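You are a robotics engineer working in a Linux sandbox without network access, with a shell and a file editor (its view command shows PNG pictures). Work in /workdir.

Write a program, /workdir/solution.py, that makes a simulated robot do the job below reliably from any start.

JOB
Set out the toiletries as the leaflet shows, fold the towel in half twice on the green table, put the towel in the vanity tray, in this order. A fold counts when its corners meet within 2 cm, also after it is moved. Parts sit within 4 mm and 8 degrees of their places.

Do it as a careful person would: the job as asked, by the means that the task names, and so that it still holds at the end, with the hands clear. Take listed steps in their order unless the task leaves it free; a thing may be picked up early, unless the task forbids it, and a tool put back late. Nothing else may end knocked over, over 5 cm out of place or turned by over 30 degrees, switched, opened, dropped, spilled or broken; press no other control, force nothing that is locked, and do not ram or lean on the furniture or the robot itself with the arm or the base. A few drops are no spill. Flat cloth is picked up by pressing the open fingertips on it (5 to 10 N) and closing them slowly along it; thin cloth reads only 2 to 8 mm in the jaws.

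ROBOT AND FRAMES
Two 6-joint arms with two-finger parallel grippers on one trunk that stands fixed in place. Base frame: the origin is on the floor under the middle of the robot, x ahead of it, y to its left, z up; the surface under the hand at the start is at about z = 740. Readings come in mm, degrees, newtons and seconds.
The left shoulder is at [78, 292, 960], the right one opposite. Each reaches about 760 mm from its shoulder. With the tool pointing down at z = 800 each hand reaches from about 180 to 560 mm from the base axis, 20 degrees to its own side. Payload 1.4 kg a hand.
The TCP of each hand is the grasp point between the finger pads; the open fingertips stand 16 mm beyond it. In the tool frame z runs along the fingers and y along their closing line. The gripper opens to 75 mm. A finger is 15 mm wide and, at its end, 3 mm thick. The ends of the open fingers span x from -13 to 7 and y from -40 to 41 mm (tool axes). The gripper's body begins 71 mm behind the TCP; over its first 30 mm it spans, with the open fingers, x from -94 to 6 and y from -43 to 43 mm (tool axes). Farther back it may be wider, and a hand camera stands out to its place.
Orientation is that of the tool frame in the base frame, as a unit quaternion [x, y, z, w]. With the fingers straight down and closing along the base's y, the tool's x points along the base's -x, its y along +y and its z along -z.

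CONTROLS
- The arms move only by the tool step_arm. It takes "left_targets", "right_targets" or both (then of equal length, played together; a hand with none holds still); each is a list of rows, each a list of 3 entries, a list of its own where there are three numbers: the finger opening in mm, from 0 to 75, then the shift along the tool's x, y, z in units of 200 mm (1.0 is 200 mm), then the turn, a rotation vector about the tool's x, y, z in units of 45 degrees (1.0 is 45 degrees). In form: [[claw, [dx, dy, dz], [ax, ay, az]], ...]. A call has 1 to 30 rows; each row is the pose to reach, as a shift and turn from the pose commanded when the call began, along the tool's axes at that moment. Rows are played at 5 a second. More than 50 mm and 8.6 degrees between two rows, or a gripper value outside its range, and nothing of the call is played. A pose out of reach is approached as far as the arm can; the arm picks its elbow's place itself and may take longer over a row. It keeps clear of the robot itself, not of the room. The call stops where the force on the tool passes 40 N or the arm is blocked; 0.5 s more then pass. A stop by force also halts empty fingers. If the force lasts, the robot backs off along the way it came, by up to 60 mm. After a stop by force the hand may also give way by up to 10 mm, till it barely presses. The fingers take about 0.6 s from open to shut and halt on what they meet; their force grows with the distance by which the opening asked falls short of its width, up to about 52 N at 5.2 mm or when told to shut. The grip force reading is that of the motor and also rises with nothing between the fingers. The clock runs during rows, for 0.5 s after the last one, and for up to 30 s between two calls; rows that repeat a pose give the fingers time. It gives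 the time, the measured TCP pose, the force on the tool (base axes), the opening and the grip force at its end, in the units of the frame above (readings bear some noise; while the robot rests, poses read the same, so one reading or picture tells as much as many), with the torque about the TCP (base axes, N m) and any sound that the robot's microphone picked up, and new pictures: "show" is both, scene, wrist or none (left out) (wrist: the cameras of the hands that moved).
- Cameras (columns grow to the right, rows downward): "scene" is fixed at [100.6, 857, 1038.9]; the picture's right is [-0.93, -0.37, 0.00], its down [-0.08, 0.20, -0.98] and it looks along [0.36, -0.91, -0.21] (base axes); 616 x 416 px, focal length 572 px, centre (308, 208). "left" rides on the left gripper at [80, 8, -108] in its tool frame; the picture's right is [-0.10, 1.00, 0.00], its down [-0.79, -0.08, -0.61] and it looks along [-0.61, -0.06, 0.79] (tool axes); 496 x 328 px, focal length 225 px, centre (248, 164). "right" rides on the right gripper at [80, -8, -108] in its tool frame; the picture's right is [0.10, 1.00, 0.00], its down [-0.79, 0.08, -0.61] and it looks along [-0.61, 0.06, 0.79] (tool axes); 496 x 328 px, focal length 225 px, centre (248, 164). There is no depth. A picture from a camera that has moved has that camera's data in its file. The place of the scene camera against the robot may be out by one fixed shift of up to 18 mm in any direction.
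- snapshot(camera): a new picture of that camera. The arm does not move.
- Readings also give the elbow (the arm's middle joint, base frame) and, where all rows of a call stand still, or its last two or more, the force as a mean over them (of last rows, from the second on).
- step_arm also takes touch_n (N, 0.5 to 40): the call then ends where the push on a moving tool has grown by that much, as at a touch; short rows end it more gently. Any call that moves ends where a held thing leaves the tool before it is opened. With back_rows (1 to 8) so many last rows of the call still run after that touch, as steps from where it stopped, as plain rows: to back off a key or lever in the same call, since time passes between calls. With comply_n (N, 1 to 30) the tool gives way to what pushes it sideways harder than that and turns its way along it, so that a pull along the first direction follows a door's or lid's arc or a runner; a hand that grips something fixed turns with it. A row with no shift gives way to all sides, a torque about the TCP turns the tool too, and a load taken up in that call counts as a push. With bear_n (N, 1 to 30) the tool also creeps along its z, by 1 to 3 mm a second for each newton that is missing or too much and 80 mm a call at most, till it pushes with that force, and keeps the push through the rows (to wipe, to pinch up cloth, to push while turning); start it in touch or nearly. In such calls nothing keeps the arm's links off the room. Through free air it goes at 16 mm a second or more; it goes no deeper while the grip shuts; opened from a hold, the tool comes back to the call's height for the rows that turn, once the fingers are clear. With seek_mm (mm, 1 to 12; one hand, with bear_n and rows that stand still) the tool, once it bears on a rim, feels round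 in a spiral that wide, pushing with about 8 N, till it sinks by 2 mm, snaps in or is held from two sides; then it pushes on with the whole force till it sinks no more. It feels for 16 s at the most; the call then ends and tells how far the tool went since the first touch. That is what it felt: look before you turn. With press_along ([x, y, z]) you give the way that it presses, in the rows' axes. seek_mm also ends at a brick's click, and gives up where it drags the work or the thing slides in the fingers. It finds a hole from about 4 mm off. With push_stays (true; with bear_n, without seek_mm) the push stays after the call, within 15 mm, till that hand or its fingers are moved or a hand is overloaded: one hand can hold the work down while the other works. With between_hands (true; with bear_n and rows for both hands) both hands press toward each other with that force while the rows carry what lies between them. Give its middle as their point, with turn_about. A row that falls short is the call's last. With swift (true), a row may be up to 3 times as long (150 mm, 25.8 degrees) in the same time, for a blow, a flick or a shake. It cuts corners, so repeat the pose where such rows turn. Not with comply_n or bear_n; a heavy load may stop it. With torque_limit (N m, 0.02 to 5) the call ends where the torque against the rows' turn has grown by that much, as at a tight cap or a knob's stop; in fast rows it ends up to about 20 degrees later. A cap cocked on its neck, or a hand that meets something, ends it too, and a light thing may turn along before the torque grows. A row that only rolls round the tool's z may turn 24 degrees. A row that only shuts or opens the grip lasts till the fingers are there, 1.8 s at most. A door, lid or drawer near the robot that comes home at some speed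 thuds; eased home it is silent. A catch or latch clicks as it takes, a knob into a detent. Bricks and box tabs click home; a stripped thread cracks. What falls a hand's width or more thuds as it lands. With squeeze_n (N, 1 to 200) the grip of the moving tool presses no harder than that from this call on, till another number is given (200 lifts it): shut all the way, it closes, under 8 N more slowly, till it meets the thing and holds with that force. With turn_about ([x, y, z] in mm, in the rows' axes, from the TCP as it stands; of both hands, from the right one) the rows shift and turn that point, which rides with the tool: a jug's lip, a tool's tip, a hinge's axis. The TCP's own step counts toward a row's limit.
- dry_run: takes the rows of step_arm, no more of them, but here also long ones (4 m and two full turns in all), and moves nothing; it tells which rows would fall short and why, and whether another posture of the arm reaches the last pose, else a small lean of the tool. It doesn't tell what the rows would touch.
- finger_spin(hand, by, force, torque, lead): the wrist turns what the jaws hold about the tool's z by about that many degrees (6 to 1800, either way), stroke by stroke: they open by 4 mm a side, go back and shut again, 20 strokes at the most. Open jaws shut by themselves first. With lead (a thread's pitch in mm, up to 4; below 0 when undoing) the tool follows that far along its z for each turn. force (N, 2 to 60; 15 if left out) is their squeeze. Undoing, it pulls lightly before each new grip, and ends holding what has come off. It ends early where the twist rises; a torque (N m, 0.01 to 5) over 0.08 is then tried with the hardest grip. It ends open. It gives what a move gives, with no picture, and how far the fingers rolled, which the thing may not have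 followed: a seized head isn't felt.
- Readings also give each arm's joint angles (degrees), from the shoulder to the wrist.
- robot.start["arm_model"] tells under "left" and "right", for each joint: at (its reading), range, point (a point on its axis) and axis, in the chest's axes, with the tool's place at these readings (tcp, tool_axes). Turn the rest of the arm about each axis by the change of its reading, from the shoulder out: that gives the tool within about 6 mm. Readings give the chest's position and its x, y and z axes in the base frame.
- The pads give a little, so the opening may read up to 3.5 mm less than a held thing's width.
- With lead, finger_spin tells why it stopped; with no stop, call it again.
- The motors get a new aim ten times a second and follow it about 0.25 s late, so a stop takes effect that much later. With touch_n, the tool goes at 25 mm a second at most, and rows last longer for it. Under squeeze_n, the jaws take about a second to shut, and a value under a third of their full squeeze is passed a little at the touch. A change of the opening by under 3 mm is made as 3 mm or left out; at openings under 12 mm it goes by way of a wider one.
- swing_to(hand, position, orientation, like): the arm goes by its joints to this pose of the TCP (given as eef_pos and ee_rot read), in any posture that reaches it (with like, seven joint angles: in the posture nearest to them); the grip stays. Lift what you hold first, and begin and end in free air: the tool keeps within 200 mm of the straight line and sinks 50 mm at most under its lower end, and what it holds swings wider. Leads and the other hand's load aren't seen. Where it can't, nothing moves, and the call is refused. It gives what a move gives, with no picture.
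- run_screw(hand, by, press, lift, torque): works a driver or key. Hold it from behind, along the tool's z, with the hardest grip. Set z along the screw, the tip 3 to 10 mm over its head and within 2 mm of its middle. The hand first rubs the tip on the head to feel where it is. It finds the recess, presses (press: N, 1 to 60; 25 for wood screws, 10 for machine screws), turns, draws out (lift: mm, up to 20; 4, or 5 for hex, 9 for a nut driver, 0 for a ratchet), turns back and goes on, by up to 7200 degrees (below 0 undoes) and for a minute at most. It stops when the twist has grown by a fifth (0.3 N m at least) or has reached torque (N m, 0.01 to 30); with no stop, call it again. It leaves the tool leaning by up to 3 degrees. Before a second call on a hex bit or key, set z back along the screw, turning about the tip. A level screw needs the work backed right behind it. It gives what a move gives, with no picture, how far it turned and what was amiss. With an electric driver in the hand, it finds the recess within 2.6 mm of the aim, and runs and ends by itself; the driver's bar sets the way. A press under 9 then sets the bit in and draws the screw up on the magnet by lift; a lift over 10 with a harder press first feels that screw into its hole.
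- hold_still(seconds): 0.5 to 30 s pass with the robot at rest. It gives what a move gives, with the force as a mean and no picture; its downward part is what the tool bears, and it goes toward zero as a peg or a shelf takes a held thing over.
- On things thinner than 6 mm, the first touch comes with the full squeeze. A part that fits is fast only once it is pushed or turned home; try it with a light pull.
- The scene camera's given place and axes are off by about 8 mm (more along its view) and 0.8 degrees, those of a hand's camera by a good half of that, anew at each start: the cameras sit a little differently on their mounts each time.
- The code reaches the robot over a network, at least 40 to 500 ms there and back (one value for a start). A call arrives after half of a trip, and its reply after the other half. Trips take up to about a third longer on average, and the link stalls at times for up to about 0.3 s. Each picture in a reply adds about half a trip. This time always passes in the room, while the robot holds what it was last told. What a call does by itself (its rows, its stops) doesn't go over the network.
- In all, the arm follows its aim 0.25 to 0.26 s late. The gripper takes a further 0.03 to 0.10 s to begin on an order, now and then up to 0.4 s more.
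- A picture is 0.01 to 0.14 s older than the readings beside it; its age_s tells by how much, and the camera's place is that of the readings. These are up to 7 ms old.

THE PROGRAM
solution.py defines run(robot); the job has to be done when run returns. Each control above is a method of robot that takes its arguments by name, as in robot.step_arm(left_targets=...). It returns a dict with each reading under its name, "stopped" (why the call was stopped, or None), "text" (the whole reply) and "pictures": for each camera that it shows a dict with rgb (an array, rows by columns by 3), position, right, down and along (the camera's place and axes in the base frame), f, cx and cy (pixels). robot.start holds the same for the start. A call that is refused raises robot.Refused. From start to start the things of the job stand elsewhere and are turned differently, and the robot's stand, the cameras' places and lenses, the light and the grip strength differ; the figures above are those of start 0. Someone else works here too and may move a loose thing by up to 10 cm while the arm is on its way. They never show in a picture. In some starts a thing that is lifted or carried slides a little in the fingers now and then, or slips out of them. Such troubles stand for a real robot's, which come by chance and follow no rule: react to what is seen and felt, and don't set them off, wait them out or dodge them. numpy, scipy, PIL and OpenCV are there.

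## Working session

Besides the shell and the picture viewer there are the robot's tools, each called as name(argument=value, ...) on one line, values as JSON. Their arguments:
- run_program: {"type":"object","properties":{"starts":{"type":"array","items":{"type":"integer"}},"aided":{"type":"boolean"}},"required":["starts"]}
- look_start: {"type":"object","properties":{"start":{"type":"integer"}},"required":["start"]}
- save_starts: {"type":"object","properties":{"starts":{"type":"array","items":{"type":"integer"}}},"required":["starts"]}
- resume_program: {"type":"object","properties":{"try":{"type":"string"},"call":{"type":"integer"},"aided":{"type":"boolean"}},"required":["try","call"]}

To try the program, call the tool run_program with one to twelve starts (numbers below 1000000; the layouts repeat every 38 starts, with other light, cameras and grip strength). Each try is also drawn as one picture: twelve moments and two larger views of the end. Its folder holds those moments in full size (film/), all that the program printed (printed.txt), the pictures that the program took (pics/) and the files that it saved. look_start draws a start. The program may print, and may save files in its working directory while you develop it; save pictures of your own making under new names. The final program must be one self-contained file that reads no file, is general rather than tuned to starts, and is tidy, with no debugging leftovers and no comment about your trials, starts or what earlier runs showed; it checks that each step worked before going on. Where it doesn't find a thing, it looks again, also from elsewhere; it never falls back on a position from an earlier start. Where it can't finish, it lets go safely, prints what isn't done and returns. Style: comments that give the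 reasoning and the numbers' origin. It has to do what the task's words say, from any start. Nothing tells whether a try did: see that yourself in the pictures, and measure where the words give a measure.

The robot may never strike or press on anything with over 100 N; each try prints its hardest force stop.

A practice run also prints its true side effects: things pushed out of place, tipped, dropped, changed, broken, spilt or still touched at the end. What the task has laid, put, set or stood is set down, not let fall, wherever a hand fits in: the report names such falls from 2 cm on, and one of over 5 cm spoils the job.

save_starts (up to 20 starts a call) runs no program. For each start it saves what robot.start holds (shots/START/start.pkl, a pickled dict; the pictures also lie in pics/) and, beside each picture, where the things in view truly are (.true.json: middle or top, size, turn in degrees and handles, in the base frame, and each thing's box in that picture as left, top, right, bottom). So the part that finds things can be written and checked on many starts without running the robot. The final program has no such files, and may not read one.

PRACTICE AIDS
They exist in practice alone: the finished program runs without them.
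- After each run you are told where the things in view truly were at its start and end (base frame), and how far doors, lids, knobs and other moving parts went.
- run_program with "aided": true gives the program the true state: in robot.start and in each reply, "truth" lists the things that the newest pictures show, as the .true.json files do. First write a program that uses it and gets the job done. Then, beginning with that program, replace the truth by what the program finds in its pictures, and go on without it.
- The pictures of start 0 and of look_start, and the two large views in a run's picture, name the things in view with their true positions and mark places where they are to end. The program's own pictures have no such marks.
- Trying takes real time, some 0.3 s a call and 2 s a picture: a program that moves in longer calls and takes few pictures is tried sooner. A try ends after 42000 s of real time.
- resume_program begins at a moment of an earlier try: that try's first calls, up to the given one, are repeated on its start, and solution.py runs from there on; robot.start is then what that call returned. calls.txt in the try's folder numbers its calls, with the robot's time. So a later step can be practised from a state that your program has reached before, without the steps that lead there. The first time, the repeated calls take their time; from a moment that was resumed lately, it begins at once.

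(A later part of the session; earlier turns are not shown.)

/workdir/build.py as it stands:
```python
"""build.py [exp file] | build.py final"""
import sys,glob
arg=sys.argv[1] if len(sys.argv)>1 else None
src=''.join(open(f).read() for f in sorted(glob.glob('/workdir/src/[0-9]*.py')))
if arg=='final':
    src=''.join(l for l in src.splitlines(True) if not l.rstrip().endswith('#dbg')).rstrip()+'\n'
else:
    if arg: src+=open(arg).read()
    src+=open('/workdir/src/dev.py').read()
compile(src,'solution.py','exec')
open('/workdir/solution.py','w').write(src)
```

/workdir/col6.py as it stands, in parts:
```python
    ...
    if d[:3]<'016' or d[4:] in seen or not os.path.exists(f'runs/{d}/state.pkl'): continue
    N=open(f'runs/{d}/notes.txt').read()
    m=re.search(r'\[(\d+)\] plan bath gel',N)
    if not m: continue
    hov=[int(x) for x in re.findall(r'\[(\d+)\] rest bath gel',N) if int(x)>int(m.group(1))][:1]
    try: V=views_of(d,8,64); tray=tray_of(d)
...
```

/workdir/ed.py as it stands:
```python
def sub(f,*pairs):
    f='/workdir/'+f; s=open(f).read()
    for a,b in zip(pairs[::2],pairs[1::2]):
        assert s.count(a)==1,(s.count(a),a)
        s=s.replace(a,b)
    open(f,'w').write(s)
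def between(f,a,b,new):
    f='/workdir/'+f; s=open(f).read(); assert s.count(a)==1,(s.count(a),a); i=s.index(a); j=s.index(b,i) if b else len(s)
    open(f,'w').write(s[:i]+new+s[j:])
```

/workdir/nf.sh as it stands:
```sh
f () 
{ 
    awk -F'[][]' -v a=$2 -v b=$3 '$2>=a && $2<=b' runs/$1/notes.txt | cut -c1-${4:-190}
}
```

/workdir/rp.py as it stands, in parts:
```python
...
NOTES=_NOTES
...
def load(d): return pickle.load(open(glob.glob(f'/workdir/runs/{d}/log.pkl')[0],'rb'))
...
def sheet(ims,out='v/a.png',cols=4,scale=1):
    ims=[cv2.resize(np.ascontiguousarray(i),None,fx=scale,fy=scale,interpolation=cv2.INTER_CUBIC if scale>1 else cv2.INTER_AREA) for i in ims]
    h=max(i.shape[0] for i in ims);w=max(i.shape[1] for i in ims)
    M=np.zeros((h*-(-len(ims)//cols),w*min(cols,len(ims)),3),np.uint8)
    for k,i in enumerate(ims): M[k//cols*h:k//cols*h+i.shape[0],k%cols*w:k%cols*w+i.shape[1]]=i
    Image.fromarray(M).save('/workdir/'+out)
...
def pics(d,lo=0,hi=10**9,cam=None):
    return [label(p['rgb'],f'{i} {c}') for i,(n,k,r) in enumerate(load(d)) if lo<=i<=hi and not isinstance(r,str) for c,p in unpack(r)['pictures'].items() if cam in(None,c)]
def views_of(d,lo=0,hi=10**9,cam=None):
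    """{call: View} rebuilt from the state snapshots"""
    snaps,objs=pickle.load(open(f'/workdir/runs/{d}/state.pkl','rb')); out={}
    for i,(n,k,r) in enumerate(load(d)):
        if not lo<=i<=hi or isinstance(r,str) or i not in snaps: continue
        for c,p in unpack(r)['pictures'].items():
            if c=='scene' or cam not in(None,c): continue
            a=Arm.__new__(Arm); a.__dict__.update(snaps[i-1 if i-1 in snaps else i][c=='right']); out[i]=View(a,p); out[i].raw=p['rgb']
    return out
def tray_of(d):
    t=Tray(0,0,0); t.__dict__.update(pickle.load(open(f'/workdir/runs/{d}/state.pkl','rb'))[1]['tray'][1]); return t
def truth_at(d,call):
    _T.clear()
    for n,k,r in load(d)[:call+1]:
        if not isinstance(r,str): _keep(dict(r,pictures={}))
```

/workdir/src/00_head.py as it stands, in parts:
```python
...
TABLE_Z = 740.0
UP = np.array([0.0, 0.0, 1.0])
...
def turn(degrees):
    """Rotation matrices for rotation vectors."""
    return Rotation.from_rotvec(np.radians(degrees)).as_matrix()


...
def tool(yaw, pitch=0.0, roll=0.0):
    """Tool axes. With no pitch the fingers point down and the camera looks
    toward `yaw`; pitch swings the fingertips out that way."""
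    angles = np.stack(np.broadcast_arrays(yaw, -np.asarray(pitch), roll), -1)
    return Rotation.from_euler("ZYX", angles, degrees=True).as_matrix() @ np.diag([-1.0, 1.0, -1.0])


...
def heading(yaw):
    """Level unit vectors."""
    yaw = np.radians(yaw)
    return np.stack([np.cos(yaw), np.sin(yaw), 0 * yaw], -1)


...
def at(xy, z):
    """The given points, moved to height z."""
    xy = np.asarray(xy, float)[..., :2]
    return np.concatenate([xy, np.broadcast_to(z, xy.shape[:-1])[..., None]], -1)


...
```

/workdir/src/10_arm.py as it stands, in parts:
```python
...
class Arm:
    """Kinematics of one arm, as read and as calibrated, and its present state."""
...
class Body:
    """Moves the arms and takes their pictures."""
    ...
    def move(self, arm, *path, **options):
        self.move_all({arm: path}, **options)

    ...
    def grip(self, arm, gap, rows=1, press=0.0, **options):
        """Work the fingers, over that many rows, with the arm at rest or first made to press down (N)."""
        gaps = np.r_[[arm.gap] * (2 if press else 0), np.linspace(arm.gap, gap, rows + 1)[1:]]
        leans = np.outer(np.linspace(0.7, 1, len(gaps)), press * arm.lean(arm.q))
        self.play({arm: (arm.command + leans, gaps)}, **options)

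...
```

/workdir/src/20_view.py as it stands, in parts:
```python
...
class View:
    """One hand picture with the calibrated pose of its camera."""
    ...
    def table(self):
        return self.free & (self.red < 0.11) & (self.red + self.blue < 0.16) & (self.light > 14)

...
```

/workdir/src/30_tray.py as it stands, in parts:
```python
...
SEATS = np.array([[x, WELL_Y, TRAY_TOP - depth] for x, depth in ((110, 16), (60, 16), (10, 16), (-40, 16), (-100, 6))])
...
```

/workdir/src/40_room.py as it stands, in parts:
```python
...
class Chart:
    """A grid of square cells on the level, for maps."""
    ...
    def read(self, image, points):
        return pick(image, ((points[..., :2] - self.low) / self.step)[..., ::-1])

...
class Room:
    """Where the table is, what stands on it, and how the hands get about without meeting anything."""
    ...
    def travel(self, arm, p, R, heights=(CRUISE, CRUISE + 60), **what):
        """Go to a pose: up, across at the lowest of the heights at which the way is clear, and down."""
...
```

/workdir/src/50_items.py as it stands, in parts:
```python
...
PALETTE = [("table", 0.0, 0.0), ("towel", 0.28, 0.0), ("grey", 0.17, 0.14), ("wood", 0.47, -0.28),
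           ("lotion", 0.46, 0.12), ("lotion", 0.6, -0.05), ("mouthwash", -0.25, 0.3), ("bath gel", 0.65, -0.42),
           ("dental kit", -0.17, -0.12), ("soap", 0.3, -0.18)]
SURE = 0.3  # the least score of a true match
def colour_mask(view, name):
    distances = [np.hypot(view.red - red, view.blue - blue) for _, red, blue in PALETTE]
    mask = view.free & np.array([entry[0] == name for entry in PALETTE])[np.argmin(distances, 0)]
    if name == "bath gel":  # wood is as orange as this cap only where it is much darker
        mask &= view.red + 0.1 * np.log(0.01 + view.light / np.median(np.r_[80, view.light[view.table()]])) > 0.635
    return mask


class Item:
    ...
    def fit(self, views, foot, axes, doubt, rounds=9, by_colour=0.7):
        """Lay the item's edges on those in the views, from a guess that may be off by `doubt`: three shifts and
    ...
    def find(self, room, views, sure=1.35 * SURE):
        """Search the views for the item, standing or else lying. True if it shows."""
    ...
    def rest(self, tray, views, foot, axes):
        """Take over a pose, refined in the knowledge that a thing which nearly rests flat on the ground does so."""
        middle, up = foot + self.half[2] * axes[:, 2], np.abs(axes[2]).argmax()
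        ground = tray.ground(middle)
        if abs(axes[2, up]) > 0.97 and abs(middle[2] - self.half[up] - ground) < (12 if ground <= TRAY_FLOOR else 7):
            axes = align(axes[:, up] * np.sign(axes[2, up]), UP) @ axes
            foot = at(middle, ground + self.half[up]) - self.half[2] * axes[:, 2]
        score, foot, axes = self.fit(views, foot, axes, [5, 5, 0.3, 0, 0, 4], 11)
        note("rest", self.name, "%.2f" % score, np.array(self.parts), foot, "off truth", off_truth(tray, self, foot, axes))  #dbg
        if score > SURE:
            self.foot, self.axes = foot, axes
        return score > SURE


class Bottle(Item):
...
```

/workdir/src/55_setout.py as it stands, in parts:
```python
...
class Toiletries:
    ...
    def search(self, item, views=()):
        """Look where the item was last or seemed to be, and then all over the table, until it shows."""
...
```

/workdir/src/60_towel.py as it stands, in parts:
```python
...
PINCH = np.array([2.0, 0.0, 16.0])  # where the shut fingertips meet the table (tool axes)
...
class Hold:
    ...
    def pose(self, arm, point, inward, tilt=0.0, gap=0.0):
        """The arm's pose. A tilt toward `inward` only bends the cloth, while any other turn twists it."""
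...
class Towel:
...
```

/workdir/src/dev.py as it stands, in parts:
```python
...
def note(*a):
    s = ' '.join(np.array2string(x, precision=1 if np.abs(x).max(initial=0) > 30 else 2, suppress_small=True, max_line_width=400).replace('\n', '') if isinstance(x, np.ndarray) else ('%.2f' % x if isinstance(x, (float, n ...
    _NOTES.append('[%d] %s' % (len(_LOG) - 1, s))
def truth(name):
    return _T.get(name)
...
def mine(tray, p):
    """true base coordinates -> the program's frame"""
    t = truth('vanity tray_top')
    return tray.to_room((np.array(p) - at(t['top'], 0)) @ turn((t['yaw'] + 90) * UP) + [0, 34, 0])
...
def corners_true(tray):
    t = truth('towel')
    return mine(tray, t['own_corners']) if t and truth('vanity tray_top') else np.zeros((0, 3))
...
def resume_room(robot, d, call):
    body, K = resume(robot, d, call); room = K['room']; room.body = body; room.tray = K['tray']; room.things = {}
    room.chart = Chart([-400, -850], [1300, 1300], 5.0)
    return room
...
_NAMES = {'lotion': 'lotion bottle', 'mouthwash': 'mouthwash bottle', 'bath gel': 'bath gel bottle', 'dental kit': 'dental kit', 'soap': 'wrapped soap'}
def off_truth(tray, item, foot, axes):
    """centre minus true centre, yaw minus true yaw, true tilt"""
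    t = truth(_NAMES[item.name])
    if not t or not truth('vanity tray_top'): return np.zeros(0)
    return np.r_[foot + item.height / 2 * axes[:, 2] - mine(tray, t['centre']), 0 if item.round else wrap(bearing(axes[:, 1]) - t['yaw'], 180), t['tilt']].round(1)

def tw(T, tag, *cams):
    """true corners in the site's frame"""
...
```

View /workdir/v/a.png

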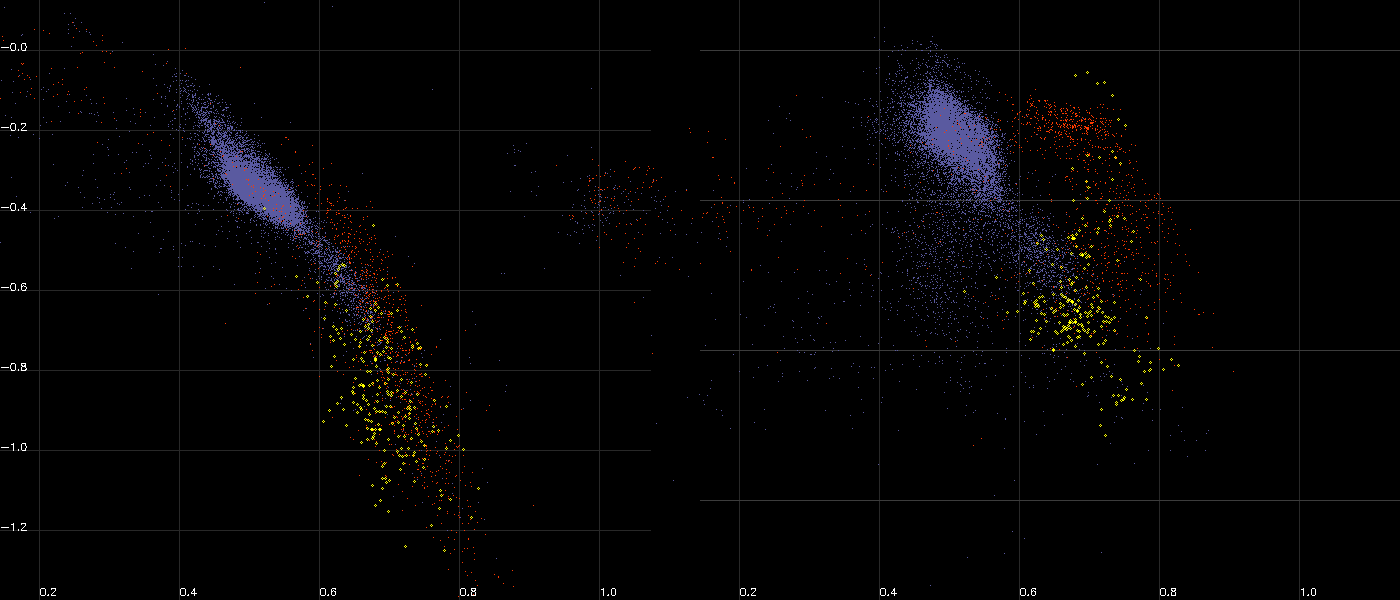

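```bash
cd /workdir && python3 - <<'E'
from ed import *
sub('src/50_items.py','''    if name == "bath gel":  # wood is as orange as this cap only where it is much darker
        mask &= view.red + 0.1 * np.log(0.01 + view.light / np.median(np.r_[80, view.light[view.table()]])) > 0.635
''','''    if name == "bath gel":  # this cap is redder than wood of like brightness, and in a shadow less blue
        brightness = np.log(0.01 + view.light / np.median(np.r_[80, view.light[view.table()]]))
        mask &= (view.red + 0.1 * brightness > 0.635) | (view.blue < -0.6)
''','score, foot, axes = self.fit(views, foot, axes, [5, 5, 0.3, 0, 0, 4], 11)','score, foot, axes = self.fit(views, foot, axes, [5, 5, 0.3, 0, 0, 4], 11, by_colour=0.45)')
E
cat > it8.py <<'E'
from rp import *
import rp,os,re
from multiprocessing import Pool
kinds=[(Bottle, "lotion"), (Bottle, "mouthwash"), (Bottle, "bath gel"), (Carton, "dental kit"), (Soap, "soap")]
def one(d):
    N=open(f'runs/{d}/notes.txt').read(); tray=tray_of(d); out=d
    room=Room.__new__(Room); room.__dict__.update(pickle.load(open(f'runs/{d}/state.pkl','rb'))[1]['room'][1]); room.tray=tray; room.chart=Chart([-400, -850], [1300, 1300], 5.0)
    first=int(re.search(r'\[(\d+)\] find',N).group(1))
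    V=list(views_of(d,1,first).values()); truth_at(d,first)
    it=Bottle('bath gel',SEATS[2]); ok=it.find(room,V)
    out+=' find %s %s |'%(ok, off_truth(tray,it,it.foot,it.axes)[:2] if ok else '')
    for (k,n),seat in zip(kinds,SEATS):
        m=re.search(r'\[(\d+)\] plan '+n,N)
        if not m: continue
        hov=[int(x) for x in re.findall(r'\[(\d+)\] rest '+n,N) if int(x)>int(m.group(1))][:1]
        if not hov: continue
        v=views_of(d,hov[0],hov[0]).get(hov[0]); truth_at(d,hov[0]); t=truth(rp._NAMES[n]); it=k(n,seat)
        if not v or t['tilt']>5: continue
        foot=at(mine(tray,t['centre']),740.); ax=turn((t['yaw']-90)*UP)
        s=[]
        for off in ([2,-2,0],[0,60,0]):
            it.rest(tray,[v],foot+off,ax); s.append(NOTES[-1].split(n)[1].split()[0])
        out+=' %s/%s'%tuple(s)
    return out
seen={}
for d in sorted(os.listdir('runs')):
    if d[:3]>='016' and os.path.exists(f'runs/{d}/state.pkl') and 'plan bath gel' in open(f'runs/{d}/notes.txt').read(): seen[d[4:]]=d
for o in Pool(2).imap(one,list(seen.values())): print(o)
E
time python3 it8.py
```

```text
024_start0 find True [-1.5  0.7] | 0.48/0.14 0.59/0.13 0.49/0.49
024_start1 find False  | 0.43/0.15 0.43/0.16 0.44/0.10 0.49/0.53 0.60/0.59
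023_start12 find True [1.4 0.3] | 0.45/0.12 0.48/0.47 0.53/0.10 0.51/0.22 0.60/0.60
024_start17 find True [-5.7  7. ] | 0.45/0.47 0.55/0.15 0.50/0.16 0.54/0.15 0.63/0.04
017_start18 find True [-0.9 -1.2] | 0.52/0.24 0.52/0.51 0.57/0.16 0.48/0.18 0.59/0.17
024_start2 find True [-6.3  3.1] | 0.53/0.16 0.51/0.23 0.51/0.21
017_start27 find False  | 0.50/0.10 0.50/0.17 0.50/0.12 0.48/0.39 0.60/0.60
022_start3 find False  | 0.38/0.15 0.45/0.16 0.46/0.12 0.51/0.52 0.58/0.57
017_start33 find False  | 0.45/0.15 0.49/0.23 0.47/0.18 0.47/0.46 0.60/0.13
024_start34 find False  | 0.46/0.21 0.57/0.14 0.46/0.21 0.55/0.18 0.59/0.06
021_start9 find False  | 0.45/0.45 0.48/0.17 0.49/0.17 0.64/0.11 0.63/0.62
020_start10 find True [-0.2  2. ] | 0.39/0.13 0.47/0.11 0.41/0.19 0.54/0.10 0.59/0.58
024_start11 find True [-2.   0.1] | 0.50/0.16 0.53/0.15 0.50/0.21
021_start15 find True [-13.7  -1.5] | 0.36/0.13 0.45/0.45 0.48/0.16 0.45/0.18 0.56/0.19
020_start16 find False  | 0.39/0.14 0.42/0.16 0.48/0.20 0.50/0.06 0.59/0.12
022_start19 find False  | 0.48/0.16 0.46/0.14 0.45/0.17 0.48/0.23 0.47/0.00
020_start36 find False  | 0.39/0.15 0.48/0.12 0.44/0.12 0.50/0.28 0.58/0.16
021_start5 find True [-3.6 -0.4] | 0.52/0.14 0.54/0.15 0.50/0.30 0.56/0.20 0.60/0.19
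024_start7 find True [-2.8 -1.6] | 0.50/0.14 0.53/0.15 0.40/0.13
022_start21 find False  | 0.41/0.20 0.50/0.13 0.52/0.14 0.51/0.20 0.59/0.59
021_start24 find True [-0.4  0.6] | 0.49/0.10 0.51/0.16 0.49/0.21 0.59/0.14 0.55/0.55
021_start25 find False  | 0.50/0.16 0.53/0.14 0.50/0.50 0.62/0.28 0.60/0.21
021_start28 find False  | 0.51/0.33 0.50/0.18 0.54/0.20 0.55/0.10 0.62/0.15
023_start29 find False  | 0.48/0.16 0.47/0.27 0.43/0.17 0.49/0.15 0.56/0.22
022_start14 find True [3.8 3.4] | 0.53/0.18 0.52/0.12 0.56/0.16
023_start23 find False  | 0.49/0.19 0.57/0.16 0.54/0.20 0.62/0.56 0.60/0.19
023_start4 find False  | 0.57/0.19 0.49/0.34 0.50/0.50 0.53/0.10 0.61/0.11
024_start20 find True [ 0.3 -2.3] | 0.45/0.11 0.43/0.14 0.44/0.44
real	1m33.211s
user	2m50.626s
sys	0m5.510s
```

```bash
cd /workdir && source nf.sh; for s in 1 17; do echo == $s; grep -nE "TROUBLE|site|SPREAD" runs/024_start$s/notes.txt | cut -c1-200; a=$(grep SPREAD runs/024_start$s/notes.txt | awk -F'[][]' '{print $2}'); f 024_start$s $a 9999 170; done
```

```text
== 1
125:[222] site [387.4 264.7 740. ] 0.00 [-220.  390.  740.] 37.88
140:[350] SPREAD [[372.3 423.7 745. ] [444.2  35.3 745. ]]
[350] shot 5 cover 1.02 [[637. 473. 748.] [714.  83. 743.] [441.  39. 743.] [367. 413. 743.]] 0.99
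[350] stroke [ 0.    1.16  0.55  0.   -3.05] lack 0.00
[350] SPREAD [[372.3 423.7 745. ] [444.2  35.3 745. ]]
[358]   corner left [363.5 417.5 742.5] -29.50 0.87
[358]   corner right [439.8  40.9 742.5] 56.70 0.90
[358] hover [[250,208,8],[327,-182,3],[54,-226,3],[-20,148,3]]   D []
[359]   down left [-0.58  0.71  0.69] pitch 0 J3 117.57 [-0.3 -0.8  2.4]
[359]   down right [1.3  0.17 5.18] pitch 30 J3 65.20 [-3.2 -3.2  3.8]
[360]   pinch left [-11.24  -2.47  -0.87] gap 3.70 [-4.  -0.6  6.2]
[360]   pinch right [-6.05  1.3   4.23] gap 4.00 [-5.3 -2.9  7.2]
[363] pinched [[241,208,8],[318,-182,3],[77,-215,6],[-3,148,1]] tips [[0,138,1],[74,-201,6]] D []
[364]   led left [ 0.08 -1.27 -1.54] [0 0 8] gap 3.30
[364]   led right [-2.77  0.92 -3.88] [ 0 30 24] gap 3.70
[365] hanging [[85,187,22],[133,-203,16],[106,-195,258],[48,159,265]] tips [[50,149,268],[117,-193,266]] D []
[366]   led left [-2.49 -1.61 -1.28] [0 0 8] gap 3.30
[366]   led right [ 0.82  1.94 -1.13] [ 0 30  0] gap 3.50
[367]   led left [ 0.38 -0.46  2.  ] [0 0 8] gap 3.30
[367]   led right [-0.42 -2.19 -2.23] [ 0 30 16] gap 3.50
[368] half laid [[-12,203,3],[-12,-194,3],[146,-180,85],[163,185,96]] tips [[164,175,99],[163,-178,94]] D []
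[369]   led left [-0.42 -1.69 -0.81] [0 0 0] gap 3.30
[369]   led right [ 1.75  1.93 -1.71] [ 0 30  0] gap 3.50
[373]   corner left [371.1 474.6 742.5] -47.40 0.87
[373]   corner right [366.1  77.9 742.5] 47.40 0.87
[374] coming back [[-11,203,3],[-13,-194,3],[60,-189,59],[57,183,63]] tips [[56,174,65],[59,-174,64]] D []
[375]   led left [ 0.3  -1.   -0.06] [0 0 0] gap 3.30
[375]   led right [4.66 3.57 4.37] [ 0 30  0] gap 3.50
[378] down [[-11,203,3],[-13,-194,3],[18,-177,11],[17,194,9]] tips [[16,186,10],[16,-161,14]] D [30, 36]
[383] FOLD1 [[-10,203,3],[-13,-193,3],[-2,-180,13],[4,201,9]]   D [15, 20]
[399] shot 4 cover 0.57 [[377. 468. 743.] [374.  72. 743.] [385.  85. 753.] [391. 466. 749.]] 0.53
[399] STRIP [[511.   73.4 745. ] [511.  468.4 745. ] [372.5 468.4 745. ] [372.5  73.4 745. ]] [409.7 160. ]
[404]   down left [0.14 0.24 3.88] pitch 0 J3 77.81 [ 0.  -0.9  3.2]
[405]   pinch left [-6.64  0.03  2.38] gap 4.20 [3.4 3.5 6. ]
[407] pinched [[-2,207,5],[-13,-190,3],[-7,-177,13],[19,202,27]] tips [[55,179,4]] D [31, 17]
[408]   led left [-0.23 -0.35 -0.86] [0 0 0] gap 4.20
[410] top [[12,17,151],[-13,-190,3],[-7,-177,13],[19,-2,178]] tips [[54,-22,155]] D [34, 17]
[411]   led left [1.94 2.06 6.61] [0 0 0] gap 4.20
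[413] down [[10,-131,44],[-13,-191,3],[-11,-178,9],[20,-146,54]] tips [[57,-161,22]] D [21, 14]
[417] FOLD2 [[3,-189,29],[-12,-190,3],[-11,-177,9],[14,-213,3]]   D [30, 27, 37, 14, 35, 44]
[434] shot 5 cover 0.30 [[390.  76. 769.] [375.  75. 743.] [376.  88. 749.] [401.  52. 743.]] 0.28
[434] PACKET [158.9 227.4]
[434] END [[3,-189,29],[-12,-190,3],[-11,-177,9],[14,-213,3]]   D [30, 27, 37, 14, 35, 44]
[434] real 895.27 cpu 22.01
== 17
51:[113] TROUBLE stopped in row 6 (right hand): the held thing left the tool; the commanded pose is now the measured one
82:[167] TROUBLE the bath gel is no longer where it was
154:[285] site [263.8 315.8 740. ] -0.12 [-150.  390.  740.] 3.19
189:[622] SPREAD [[415.7 590.7 745. ] [274.2 222.  745. ]]
[622] shot 5 cover 1.01 [[285. 210. 749.] [413. 584. 743.] [671. 483. 743.] [537. 113. 743.]] 1.00
[622] stroke [1.81 9.27 3.15 0.   3.02] lack 1.81
[622] SPREAD [[415.7 590.7 745. ] [274.2 222.  745. ]]
[630]   corner left [408.2 591.3 742.5] -64.80 0.89
[630]   corner right [279.8 214.5 742.5] 30.20 0.66
[630] hover [[21,-106,9],[149,269,3],[407,168,3],[274,-202,3]]   D []
[631]   down left [ 3.57 -0.43 -1.66] pitch 0 J3 65.12 [-2.  -1.4  3. ]
[631]   down right [-0.06  3.54  6.14] pitch 30 J3 60.40 [0.5 1.6 3. ]
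[632]   pinch left [-1.94 -3.95 -2.83] gap 3.80 [-2.2  0.6  7.2]
[632]   pinch right [-7.72  3.64  4.43] gap 4.60 [-2.9 -2.5  6.4]
[635] pinched [[33,-100,11],[171,256,3],[402,173,3],[259,-197,3]] tips [[163,240,-1],[48,-83,7]] D []
[636]   led left [ 3.06 -4.79 -7.6 ] [ 0  0 32] gap 3.80
[636]   led right [-0.14  4.08 -4.63] [ 0 45  0] gap 4.60
[637] hanging [[80,-114,262],[211,241,265],[203,249,22],[85,-109,17]] tips [[205,225,262],[93,-98,265]] D []
[638]   led left [ 2.89 -4.24 -3.3 ] [0 0 8] gap 3.80
[638]   led right [ 1.22  2.46 -1.12] [ 0 30  0] gap 4.60
[639]   led left [ 6.08 -4.58 -4.94] [0 0 0] gap 3.80
[639]   led right [ 0.03  2.68 -0.23] [ 0 30  0] gap 4.60
[640] half laid [[156,-192,102],[172,187,96],[2,196,4],[2,-199,4]] tips [[170,171,92],[164,-173,96]] D []
[641]   led left [ 5.32 -4.2  -4.59] [0 0 0] gap 3.80
[641]   led right [ 2.24  2.55 -0.76] [ 0 30  0] gap 4.60
[645]   corner left [259.1 520.8 742.5] -47.52 0.88
[645]   corner right [258.9 120.3 742.5] 43.48 0.88
[646] coming back [[53,-194,70],[66,185,64],[3,196,4],[1,-199,4]] tips [[62,171,62],[59,-173,65]] D []
[647]   led left [ 3.22 -4.43 -3.4 ] [0 0 0] gap 3.80
[647]   led right [1.48 2.94 3.21] [ 0 30  0] gap 4.60
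[650] down [[21,-189,16],[36,190,9],[4,196,4],[1,-199,4]] tips [[30,176,7],[29,-168,13]] D [25, 33]
[655] FOLD1 [[8,-189,18],[27,187,9],[7,195,3],[1,-198,4]]   D [18, 22]
[665] shot 2 cover 0.51 [[271. 127. 758.] [291. 503. 749.] [271. 511. 743.] [264. 118. 744.]] 0.52
[665] STRIP [[390.5 119.4 745. ] [400.8 514.3 745. ] [262.4 517.9 745. ] [252.  123.1 745. ]] [400.1 146. ]
[670]   down left [1.85 1.06 1.06] pitch 0 J3 102.64 [-1.5 -0.8  5.6]
[671]   pinch left [-5.61  2.74  0.85] gap 3.70 [0.3 2.7 6.8]
[673] pinched [[2,-188,11],[25,201,5],[33,203,3],[-2,-189,4]] tips [[70,174,3]] D [8, 8]
[674]   led left [ 4.36 -1.6  -4.34] [0 0 0] gap 3.60
[676] top [[2,-188,11],[48,13,150],[83,16,109],[-2,-189,4]] tips [[60,-30,151]] D [8, 54]
[677]   led left [0.59 2.04 2.23] [0 0 0] gap 3.60
[679] down [[2,-187,15],[27,-132,50],[38,-127,40],[-3,-189,4]] tips [[61,-163,18]] D [12, 16]
[683] FOLD2 [[0,-186,9],[-7,-214,9],[1,-197,18],[-3,-187,3]]   D [29, 14, 7, 21, 28, 18]
[697] shot 4 cover 0.29 [[263. 130. 749.] [256. 102. 749.] [264. 119. 758.] [260. 129. 743.]] 0.28
[697] PACKET [221.8 149.3]
[697] END [[0,-186,9],[-7,-214,9],[1,-197,18],[-3,-187,3]]   D [29, 14, 7, 21, 28, 18]
[697] real 1502.44 cpu 48.50
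```

```bash
cd /workdir && python3 - <<'E'
from ed import *
sub('rp.py',"out[i]=View(a,p);","a.errors=snaps[max(snaps)][c=='right']['errors']; out[i]=View(a,p);")
s=open('it8.py').read()
s=s.replace("    for (k,n),seat in zip(kinds,SEATS):","    return out+' '.join(n[:40] for n in NOTES[-2:])\n    for (k,n),seat in zip(kinds,SEATS):")
open('it9.py','w').write(s)
E
time python3 it9.py; source nf.sh; f 024_start17 285 622 150
```

```text
024_start0 find True [-1.5 -1.1] |[-1] find bath gel 0.54 [0.56 0.96] [ 30 [-1] rest bath gel 0.44 [0.45 0.96] [ 30
024_start1 find True [-1.2 -0.6] |[-1] find bath gel 0.56 [0.58 0.96] [ 43 [-1] rest bath gel 0.55 [0.56 0.94] [ 43
023_start12 find True [-0.9 -0.8] |[-1] find bath gel 0.56 [0.58 0.96] [ 30 [-1] rest bath gel 0.55 [0.56 0.96] [ 30
024_start17 find True [-6.   5.9] |[-1] find bath gel 0.41 [0.45 0.88] [281 [-1] rest bath gel 0.42 [0.44 0.88] [273
017_start18 find True [ 0.7 -1.2] |[-1] find bath gel 0.57 [0.59 0.96] [ 40 [-1] rest bath gel 0.53 [0.54 0.96] [ 40
024_start2 find True [2.4 1.7] |[-1] find bath gel 0.55 [0.56 0.96] [389 [-1] rest bath gel 0.54 [0.56 0.94] [389
017_start27 find True [-2.7  3.5] |[-1] find bath gel 0.61 [0.63 0.96] [366 [-1] rest bath gel 0.61 [0.63 0.96] [366
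022_start3 find True [0.6 2.3] |[-1] find bath gel 0.53 [0.6  0.83] [530 [-1] rest bath gel 0.52 [0.59 0.73] [528
017_start33 find True [-1.   3.8] |[-1] find bath gel 0.58 [0.59 0.96] [319 [-1] rest bath gel 0.57 [0.58 0.96] [318
024_start34 find True [ 0.6 -1.3] |[-1] find bath gel 0.47 [0.52 0.86] [412 [-1] rest bath gel 0.46 [0.49 0.84] [412
021_start9 find True [0.7 2.9] |[-1] find bath gel 0.57 [0.6  0.95] [257 [-1] rest bath gel 0.58 [0.6  0.93] [258
020_start10 find True [-1.6 -0.2] |[-1] find bath gel 0.55 [0.59 0.91] [ 35 [-1] rest bath gel 0.54 [0.56 0.91] [ 35
024_start11 find True [-1.8  0.6] |[-1] find bath gel 0.53 [0.55 0.96] [348 [-1] rest bath gel 0.53 [0.55 0.93] [348
021_start15 find True [ 0.7 -2.1] |[-1] find bath gel 0.54 [0.56 0.96] [ 46 [-1] rest bath gel 0.54 [0.55 0.96] [ 46
020_start16 find True [ 0.  -0.4] |[-1] find bath gel 0.50 [0.52 0.96] [ 26 [-1] rest bath gel 0.50 [0.51 0.96] [ 26
022_start19 find True [-1.6  1. ] |[-1] find bath gel 0.52 [0.55 0.95] [396 [-1] rest bath gel 0.50 [0.51 0.96] [397
020_start36 find True [-0.2  1.2] |[-1] find bath gel 0.49 [0.51 0.92] [441 [-1] rest bath gel 0.46 [0.48 0.88] [441
021_start5 find True [-2.5 -1.2] |[-1] find bath gel 0.49 [0.51 0.96] [396 [-1] rest bath gel 0.49 [0.5  0.96] [397
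024_start7 find True [-0.7 -0.3] |[-1] find bath gel 0.60 [0.61 0.96] [ 37 [-1] rest bath gel 0.59 [0.6  0.95] [ 37
022_start21 find True [-0.4  1.2] |[-1] find bath gel 0.51 [0.53 0.96] [461 [-1] rest bath gel 0.50 [0.51 0.96] [460
021_start24 find True [-0.5  0. ] |[-1] find bath gel 0.63 [0.65 0.96] [278 [-1] rest bath gel 0.62 [0.63 0.96] [278
021_start25 find True [-0.9  0.6] |[-1] find bath gel 0.55 [0.58 0.93] [ 32 [-1] rest bath gel 0.56 [0.58 0.92] [ 32
021_start28 find True [-0.7  0.3] |[-1] find bath gel 0.55 [0.56 0.96] [244 [-1] rest bath gel 0.55 [0.56 0.96] [244
023_start29 find True [-0.2  0.8] |[-1] find bath gel 0.50 [0.52 0.96] [ 39 [-1] rest bath gel 0.51 [0.52 0.96] [ 39
022_start14 find True [-1.3 -1.1] |[-1] find bath gel 0.62 [0.65 0.93] [ 30 [-1] rest bath gel 0.59 [0.6  0.95] [ 31
023_start23 find True [-0.7 -2.2] |[-1] find bath gel 0.52 [0.53 0.96] [ 28 [-1] rest bath gel 0.52 [0.53 0.96] [ 28
023_start4 find True [-1.1 -0.9] |[-1] find bath gel 0.61 [0.62 0.96] [ 35 [-1] rest bath gel 0.58 [0.59 0.96] [ 35
024_start20 find True [-1. -1.] |[-1] find bath gel 0.56 [0.58 0.96] [ 32 [-1] rest bath gel 0.54 [0.55 0.96] [ 32
[285] tray [np.int64(71), np.int64(73), np.int64(62), np.int64(62)] [2.14 2.71 1.57 1.15]
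[285] at well lotion 0.48 [0.5  0.94] [ 0.88 -1.4   0.09] truth [ 1.  1. -0. -0. -0.]
[285] at well mouthwash 0.40 [0.42 0.94] [ 3.15 -3.86  0.18] truth [   1.   -2.   -0.   -0. -180.]
[285] at well bath gel 0.51 [0.53 0.94] [ 0.77 -1.71  0.2 ] truth [ 1.  1. -0. -0. -0.]
[285] at well dental kit 0.53 [0.58 0.87] [-1.19 -2.22  0.12] truth [-1.   0.  -0.   0.1 -0. ]
[285] at well soap 0.55 [0.56 0.95] [-0.23 -0.84 -0.01] truth [ 0.  2. -0. -0. -0.]
[285] site [263.8 315.8 740. ] -0.12 [-150.  390.  740.] 3.19
[298] shot 4 cover 0.34 [[319. 438. 743.] [352. 318. 744.] [260. 277. 743.] [241. 526. 743.]] 0.32
[298] stroke [127.8 210.8  96.2   0.  -31.8] lack 234.92
[319] shot 5 cover 0.52 [[419. 591. 743.] [393. 426. 745.] [200. 571. 743.] [454. 774. 743.]] 0.48
[319] stroke [172.8 151.6   8.7  19.3  -0. ] lack 172.40
[340] shot 5 cover 0.77 [[572. 313. 743.] [304. 270. 743.] [332. 543. 743.] [616. 489. 743.]] 0.74
[340] stroke [ 78.7 184.9  81.2   0.   11.7] lack 48.84
[361] shot 5 cover 0.79 [[508. 241. 744.] [219. 123. 743.] [217. 393. 743.] [539. 420. 743.]] 0.82
[361] stroke [ 73.  119.9 160.5  31.3 -31.8] lack 76.64
[382] shot 5 cover 0.71 [[459. 401. 743.] [170. 449. 743.] [265. 703. 743.] [544. 560. 743.]] 0.78
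[382] stroke [ 88.9 270.3  57.5  39.7 -27.6] lack 109.74
[400] shot 4 cover 0.85 [[542. 323. 746.] [309. 517. 743.] [554. 646. 743.] [716. 370. 743.]] 0.82
[400] stroke [ 67.8  66.3   3.2   0.  -22.6] lack 75.00
[418] shot 4 cover 0.82 [[415. 223. 743.] [266. 475. 743.] [534. 542. 743.] [581. 263. 743.]] 0.78
[418] stroke [59.2 20.1 50.4  0.  10.5] lack 72.78
[436] shot 4 cover 0.82 [[453. 328. 743.] [282. 595. 743.] [542. 687. 743.] [617. 401. 743.]] 0.82
[436] stroke [ 52.7  42.3   5.   12.1 -10.7] lack 60.86
[457] shot 5 cover 0.79 [[391. 195. 743.] [255. 490. 743.] [526. 543. 743.] [560. 257. 743.]] 0.82
[457] stroke [63.1  1.1 33.3  0.  -0. ] lack 77.08
[478] shot 5 cover 0.84 [[345. 261. 743.] [184. 563. 743.] [456. 614. 743.] [528. 278. 743.]] 0.87
[478] stroke [87.5  6.2 81.4  0.  12.3] lack 90.10
[496] shot 4 cover 1.02 [[328. 342. 749.] [208. 718. 743.] [468. 806. 743.] [585. 431. 743.]] 1.00
[496] stroke [ 0.  74.5  3.   0.   0. ] lack 2.54
[517] shot 5 cover 0.95 [[325. 175. 749.] [209. 552. 743.] [466. 639. 743.] [583. 264. 743.]] 1.00
[517] stroke [44.2  4.6 23.2  0.  -5.8] lack 34.36
[538] shot 5 cover 0.91 [[285. 231. 748.] [186. 613. 743.] [456. 676. 743.] [548. 292. 743.]] 1.00
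[538] stroke [ 59.1  15.4  17.8   0.  -15.6] lack 65.02
[559] shot 5 cover 0.99 [[190. 179. 748.] [187. 573. 743.] [462. 579. 743.] [456. 184. 743.]] 0.98
[559] stroke [15.27  5.04  0.    0.   -0.  ] lack 15.25
[580] shot 5 cover 0.87 [[193. 171. 749.] [198. 567. 743.] [475. 555. 743.] [466. 160. 743.]] 1.00
[580] stroke [ 59.8   7.3  26.7   0.  -11.7] lack 73.02
[601] shot 5 cover 0.98 [[294. 252. 749.] [380. 608. 743.] [655. 564. 743.] [558. 182. 743.]] 0.97
[601] stroke [14.15 22.33  7.6   0.   -5.8 ] lack 18.24
[622] shot 5 cover 1.01 [[285. 210. 749.] [413. 584. 743.] [671. 483. 743.] [537. 113. 743.]] 1.00
[622] stroke [1.81 9.27 3.15 0.   3.02] lack 1.81
[622] SPREAD [[415.7 590.7 745. ] [274.2 222.  745. ]]
real	0m15.006s
user	0m26.200s
sys	0m2.112s
```

```bash
cd /workdir && python3 -c "
from rp import *
sheet([cv2.imread('runs/024_start17/shot%04d.png'%i)[...,::-1] for i in (298,538,580,601)],cols=2)"
```

```text
(no output)
```

View /workdir/v/a.png

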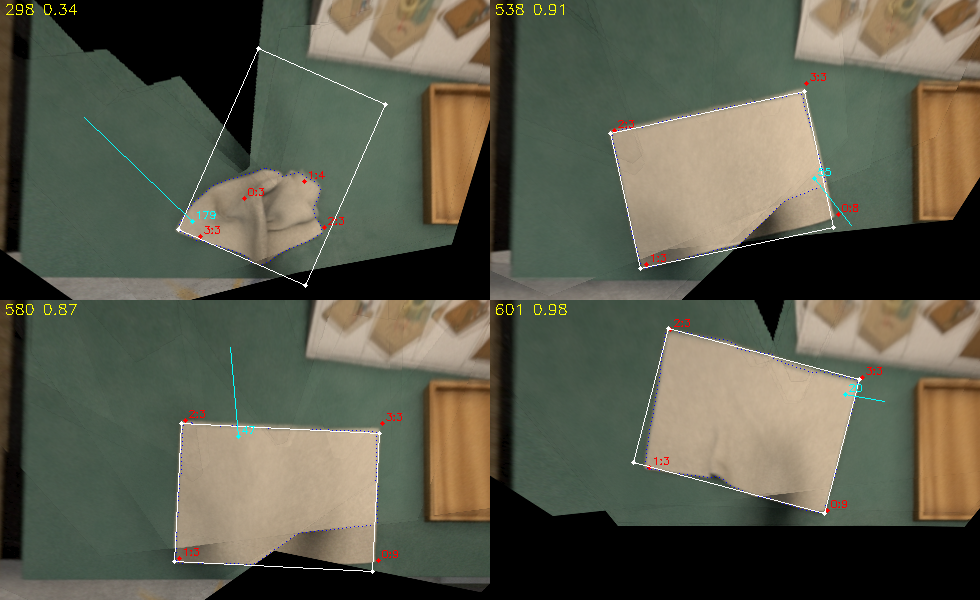

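```bash
cd /workdir && cat >> rp.py <<'E'
def room_of(d):
    room=Room.__new__(Room); room.__dict__.update(pickle.load(open(f'/workdir/runs/{d}/state.pkl','rb'))[1]['room'][1]); room.tray=tray_of(d); room.chart=Chart([-400, -850], [1300, 1300], 5.0); room.things={}
    snaps=pickle.load(open(f'/workdir/runs/{d}/state.pkl','rb'))[0]
    body=Body.__new__(Body); body.arms=[]
    for s in snaps[max(snaps)]:
        a=Arm.__new__(Arm); a.__dict__.update(s); body.arms.append(a)
    body.left,body.right=body.arms; room.body=body
    return room
E
python3 -c "
from rp import *
d='024_start17'; room=room_of(d); V=views_of(d,562,580); print(list(V))
g=lambda m: np.repeat((m*255).astype(np.uint8)[::-1,::-1,None],3,2)
sheet([v.raw//2+120*v.table()[...,None].astype(np.uint8) for v in V.values()][:4]+[g(room.bare>3),g(np.clip(room.green/(room.seen+.1),0,1)*.7+.3*(room.seen>0))],cols=3,scale=.75)"
```

```text
[568, 571, 574, 577, 580]
```

View /workdir/v/a.png

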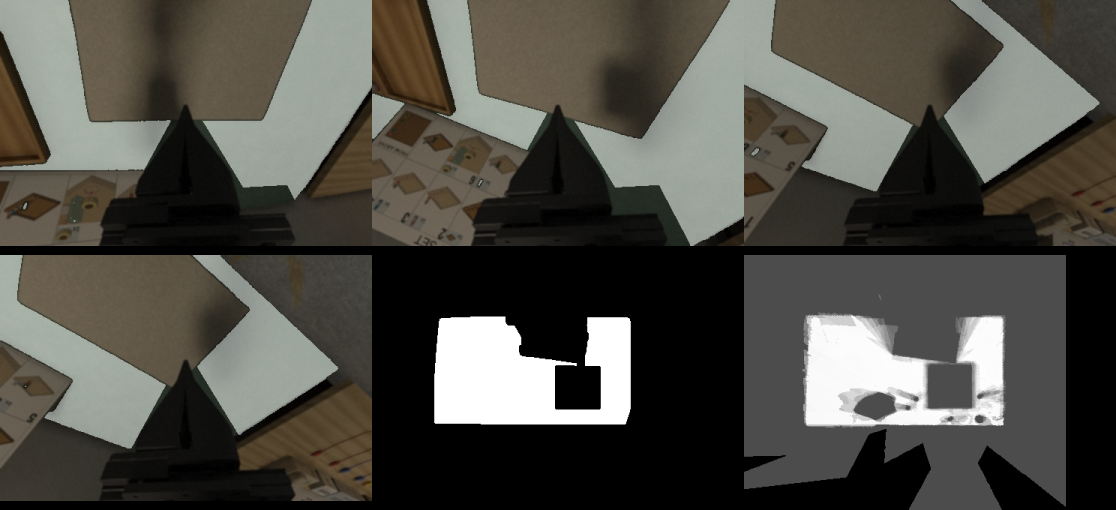

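```bash
cd /workdir && python3 -c "
from rp import *
d='024_start1'
P=lambda i:pics(d,i,i)[0]
sheet([P(i)[:240,100:400] for i in (362,363,371,373,377,378,382,383,407,410,413,417)],cols=4)
print([(i,n) for i,(n,k,r) in enumerate(load(d)) if 358<i<418 and n=='snapshot' and k['camera']=='scene'])
sheet([P(i)[80:380,100:560] for i in (365,368,374,381,409,416)],cols=3,out='v/b.png',scale=.9)"
```

```text
[(361, 'snapshot'), (365, 'snapshot'), (368, 'snapshot'), (374, 'snapshot'), (376, 'snapshot'), (381, 'snapshot'), (406, 'snapshot'), (409, 'snapshot'), (412, 'snapshot'), (416, 'snapshot')]
```

View /workdir/v/a.png

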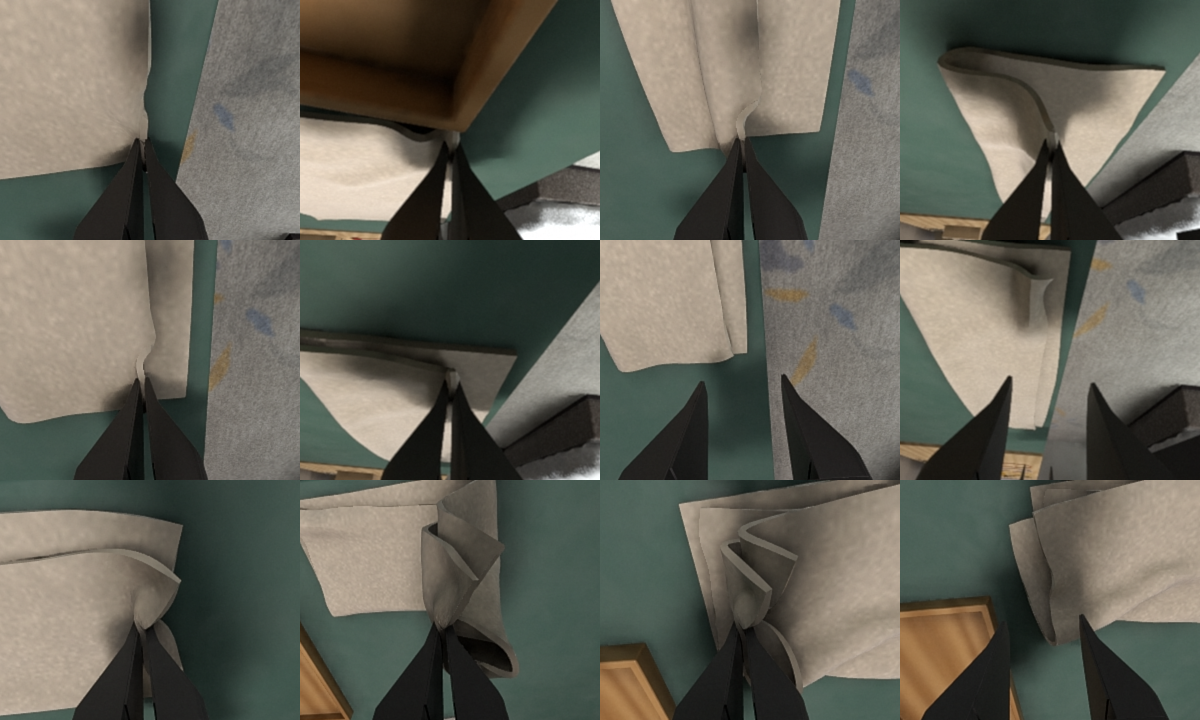

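View /workdir/v/b.png

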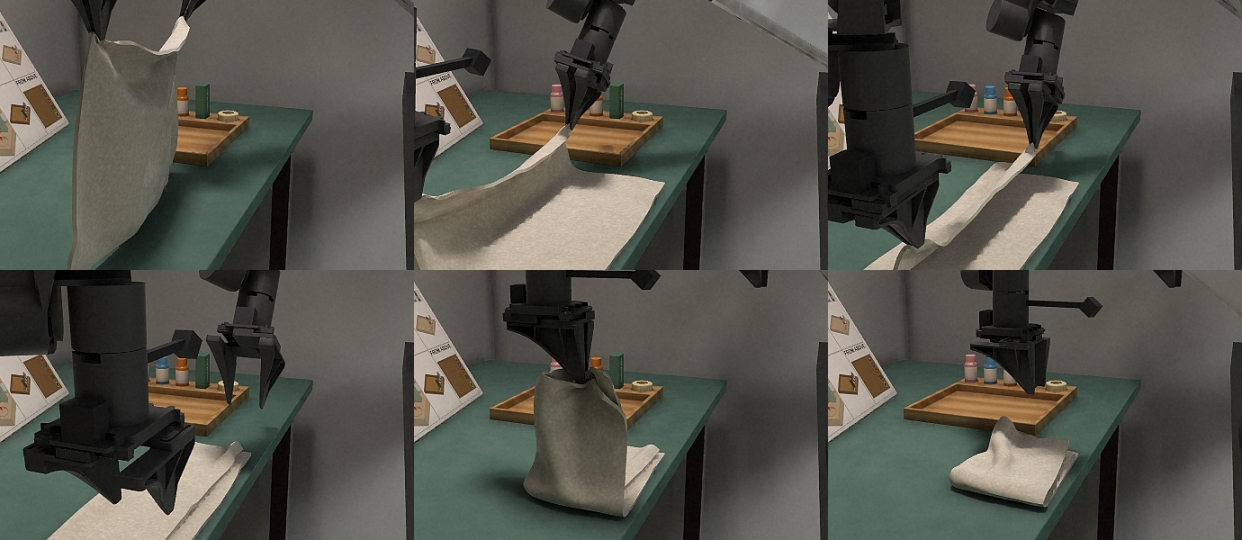

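```bash
cd /workdir && cat > exp/lib.txt <<'E'
def setup(robot, d, call):
    room = resume_room(robot, d, call)
    return Towel(room)
def W(T, x, y, z=0): return T.site[0] + turn(T.site[1] * UP) @ [x, y, z]
def top_pinch(T, arm, G, yaw, gap, press=5., pitch=0, z=2):
    R = tool(yaw + T.site[1], pitch); p = at(G, TABLE_Z + z) - R @ PINCH
    T.room.travel(arm, p + 60 * UP, R, heights=(820, 900))
    T.body.move(arm, (p + 35 * UP, R, gap), (p, R), speed=70)
    for k in range(2):
        try: T.body.grip(arm, 0, rows=max(3, int(arm.gap / 4)), press=press * (k == 0), squeeze_n=200); break
        except Slipped: note('slip')
    return p, R
def unpinch(T, arm, p, R, gap, press=3.):
    T.body.move(arm, (p + 10 * UP, R), (p, R), speed=50)
    T.body.grip(arm, gap, rows=int(gap / 4), press=press)
    T.body.move(arm, (p + 60 * UP, R), speed=70)
E
cat exp/lib.txt - > exp/e14.py <<'E'
def run(robot):
    T = setup(robot, '024_start1', 399); L = T.body.left; b = T.body
    tw(T, 'start')
    p, R = top_pinch(T, L, W(T, 50, 160), 0, 40, z=6); tw(T, 'E1 pinched'); note(L.opening)
    b.move(L, (p + 70 * UP, R), speed=60); tw(T, 'lifted', 'scene', 'left')
    unpinch(T, L, p, R, 44); tw(T, 'released', 'left')
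    R = tool(0); p = W(T, 40, 160, 9) - R @ PINCH
    b.move(L, (p + 40 * UP, R, 20), (p, R), speed=50); note(L.pose()[0] - p)
    b.move(L, (p + [-14, 0, 0], R), speed=20, press=0.5); note(L.pose()[0] - p); b.move(L, (p + [-14, 0, 60], R)); tw(T, 'E2 dragged', 'left')
    C = corners_true(T.room.tray); c = C[C[:, 1] > 300].mean(0)
    p, R = top_pinch(T, L, c + 28 * heading(-45), -45, 66, z=2); tw(T, 'E3 pinched', 'left'); note(L.opening)
    b.move(L, (p + 70 * UP, R), speed=60); tw(T, 'lifted', 'scene', 'left')
    unpinch(T, L, p + 3 * UP, R, 60, 0); tw(T, 'released', 'left')
E
python3 build.py exp/e14.py
```

```text
(no output)
```

resume_program(try="024_start1", call=399, aided=true)

```text
start 1: the program ran to its end; ended at 673 s after 27 calls; force stops 0; side effects: none; picture: runs/025_start1/film.png
truly, at the start (base frame, mm): lotion bottle middle [430.0, 69.0, 779.0], turned 90.0 degrees; mouthwash bottle middle [443.0, -75.0, 779.0], turned 164.0 degrees; bath gel bottle middle [449.0, -278.0, 779.0], turned 85.0 degrees; dental kit middle [400.0, -146.0, 785.0], turned -89.0 degrees; wrapped soap middle [544.0, -404.0, 750.0], turned -158.0 degrees; towel middle [536.0, 372.0, 762.0], its own corners [[544.0, 408.0, 743.0], [600.0, 292.0, 743.0], [539.0, 264.0, 770.0], [454.0, 470.0, 743.0]], 30% lying open; green table top [730.0, 170.0, 740.0], turned -90.0 degrees; vanity tray top [620.0, -91.0, 746.0], turned -90.0 degrees; vanity tray middle [620.0, -125.0, 752.0], turned -90.0 degrees
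truly, at the end (base frame, mm): lotion bottle middle [731.0, -228.0, 787.0], turned 41.0 degrees; mouthwash bottle middle [680.0, -229.0, 787.0], turned 88.0 degrees; bath gel bottle middle [631.0, -228.0, 787.0], turned 82.0 degrees; dental kit middle [581.0, -228.0, 793.0], turned -90.0 degrees; wrapped soap middle [521.0, -229.0, 768.0], turned -169.0 degrees; towel middle [449.0, 307.0, 748.0], its own corners [[366.0, 486.0, 748.0], [376.0, 115.0, 743.0], [381.0, 131.0, 753.0], [397.0, 470.0, 765.0]], 49% lying open; green table top [730.0, 170.0, 740.0], turned -90.0 degrees; vanity tray top [620.0, -91.0, 746.0], turned -90.0 degrees
```

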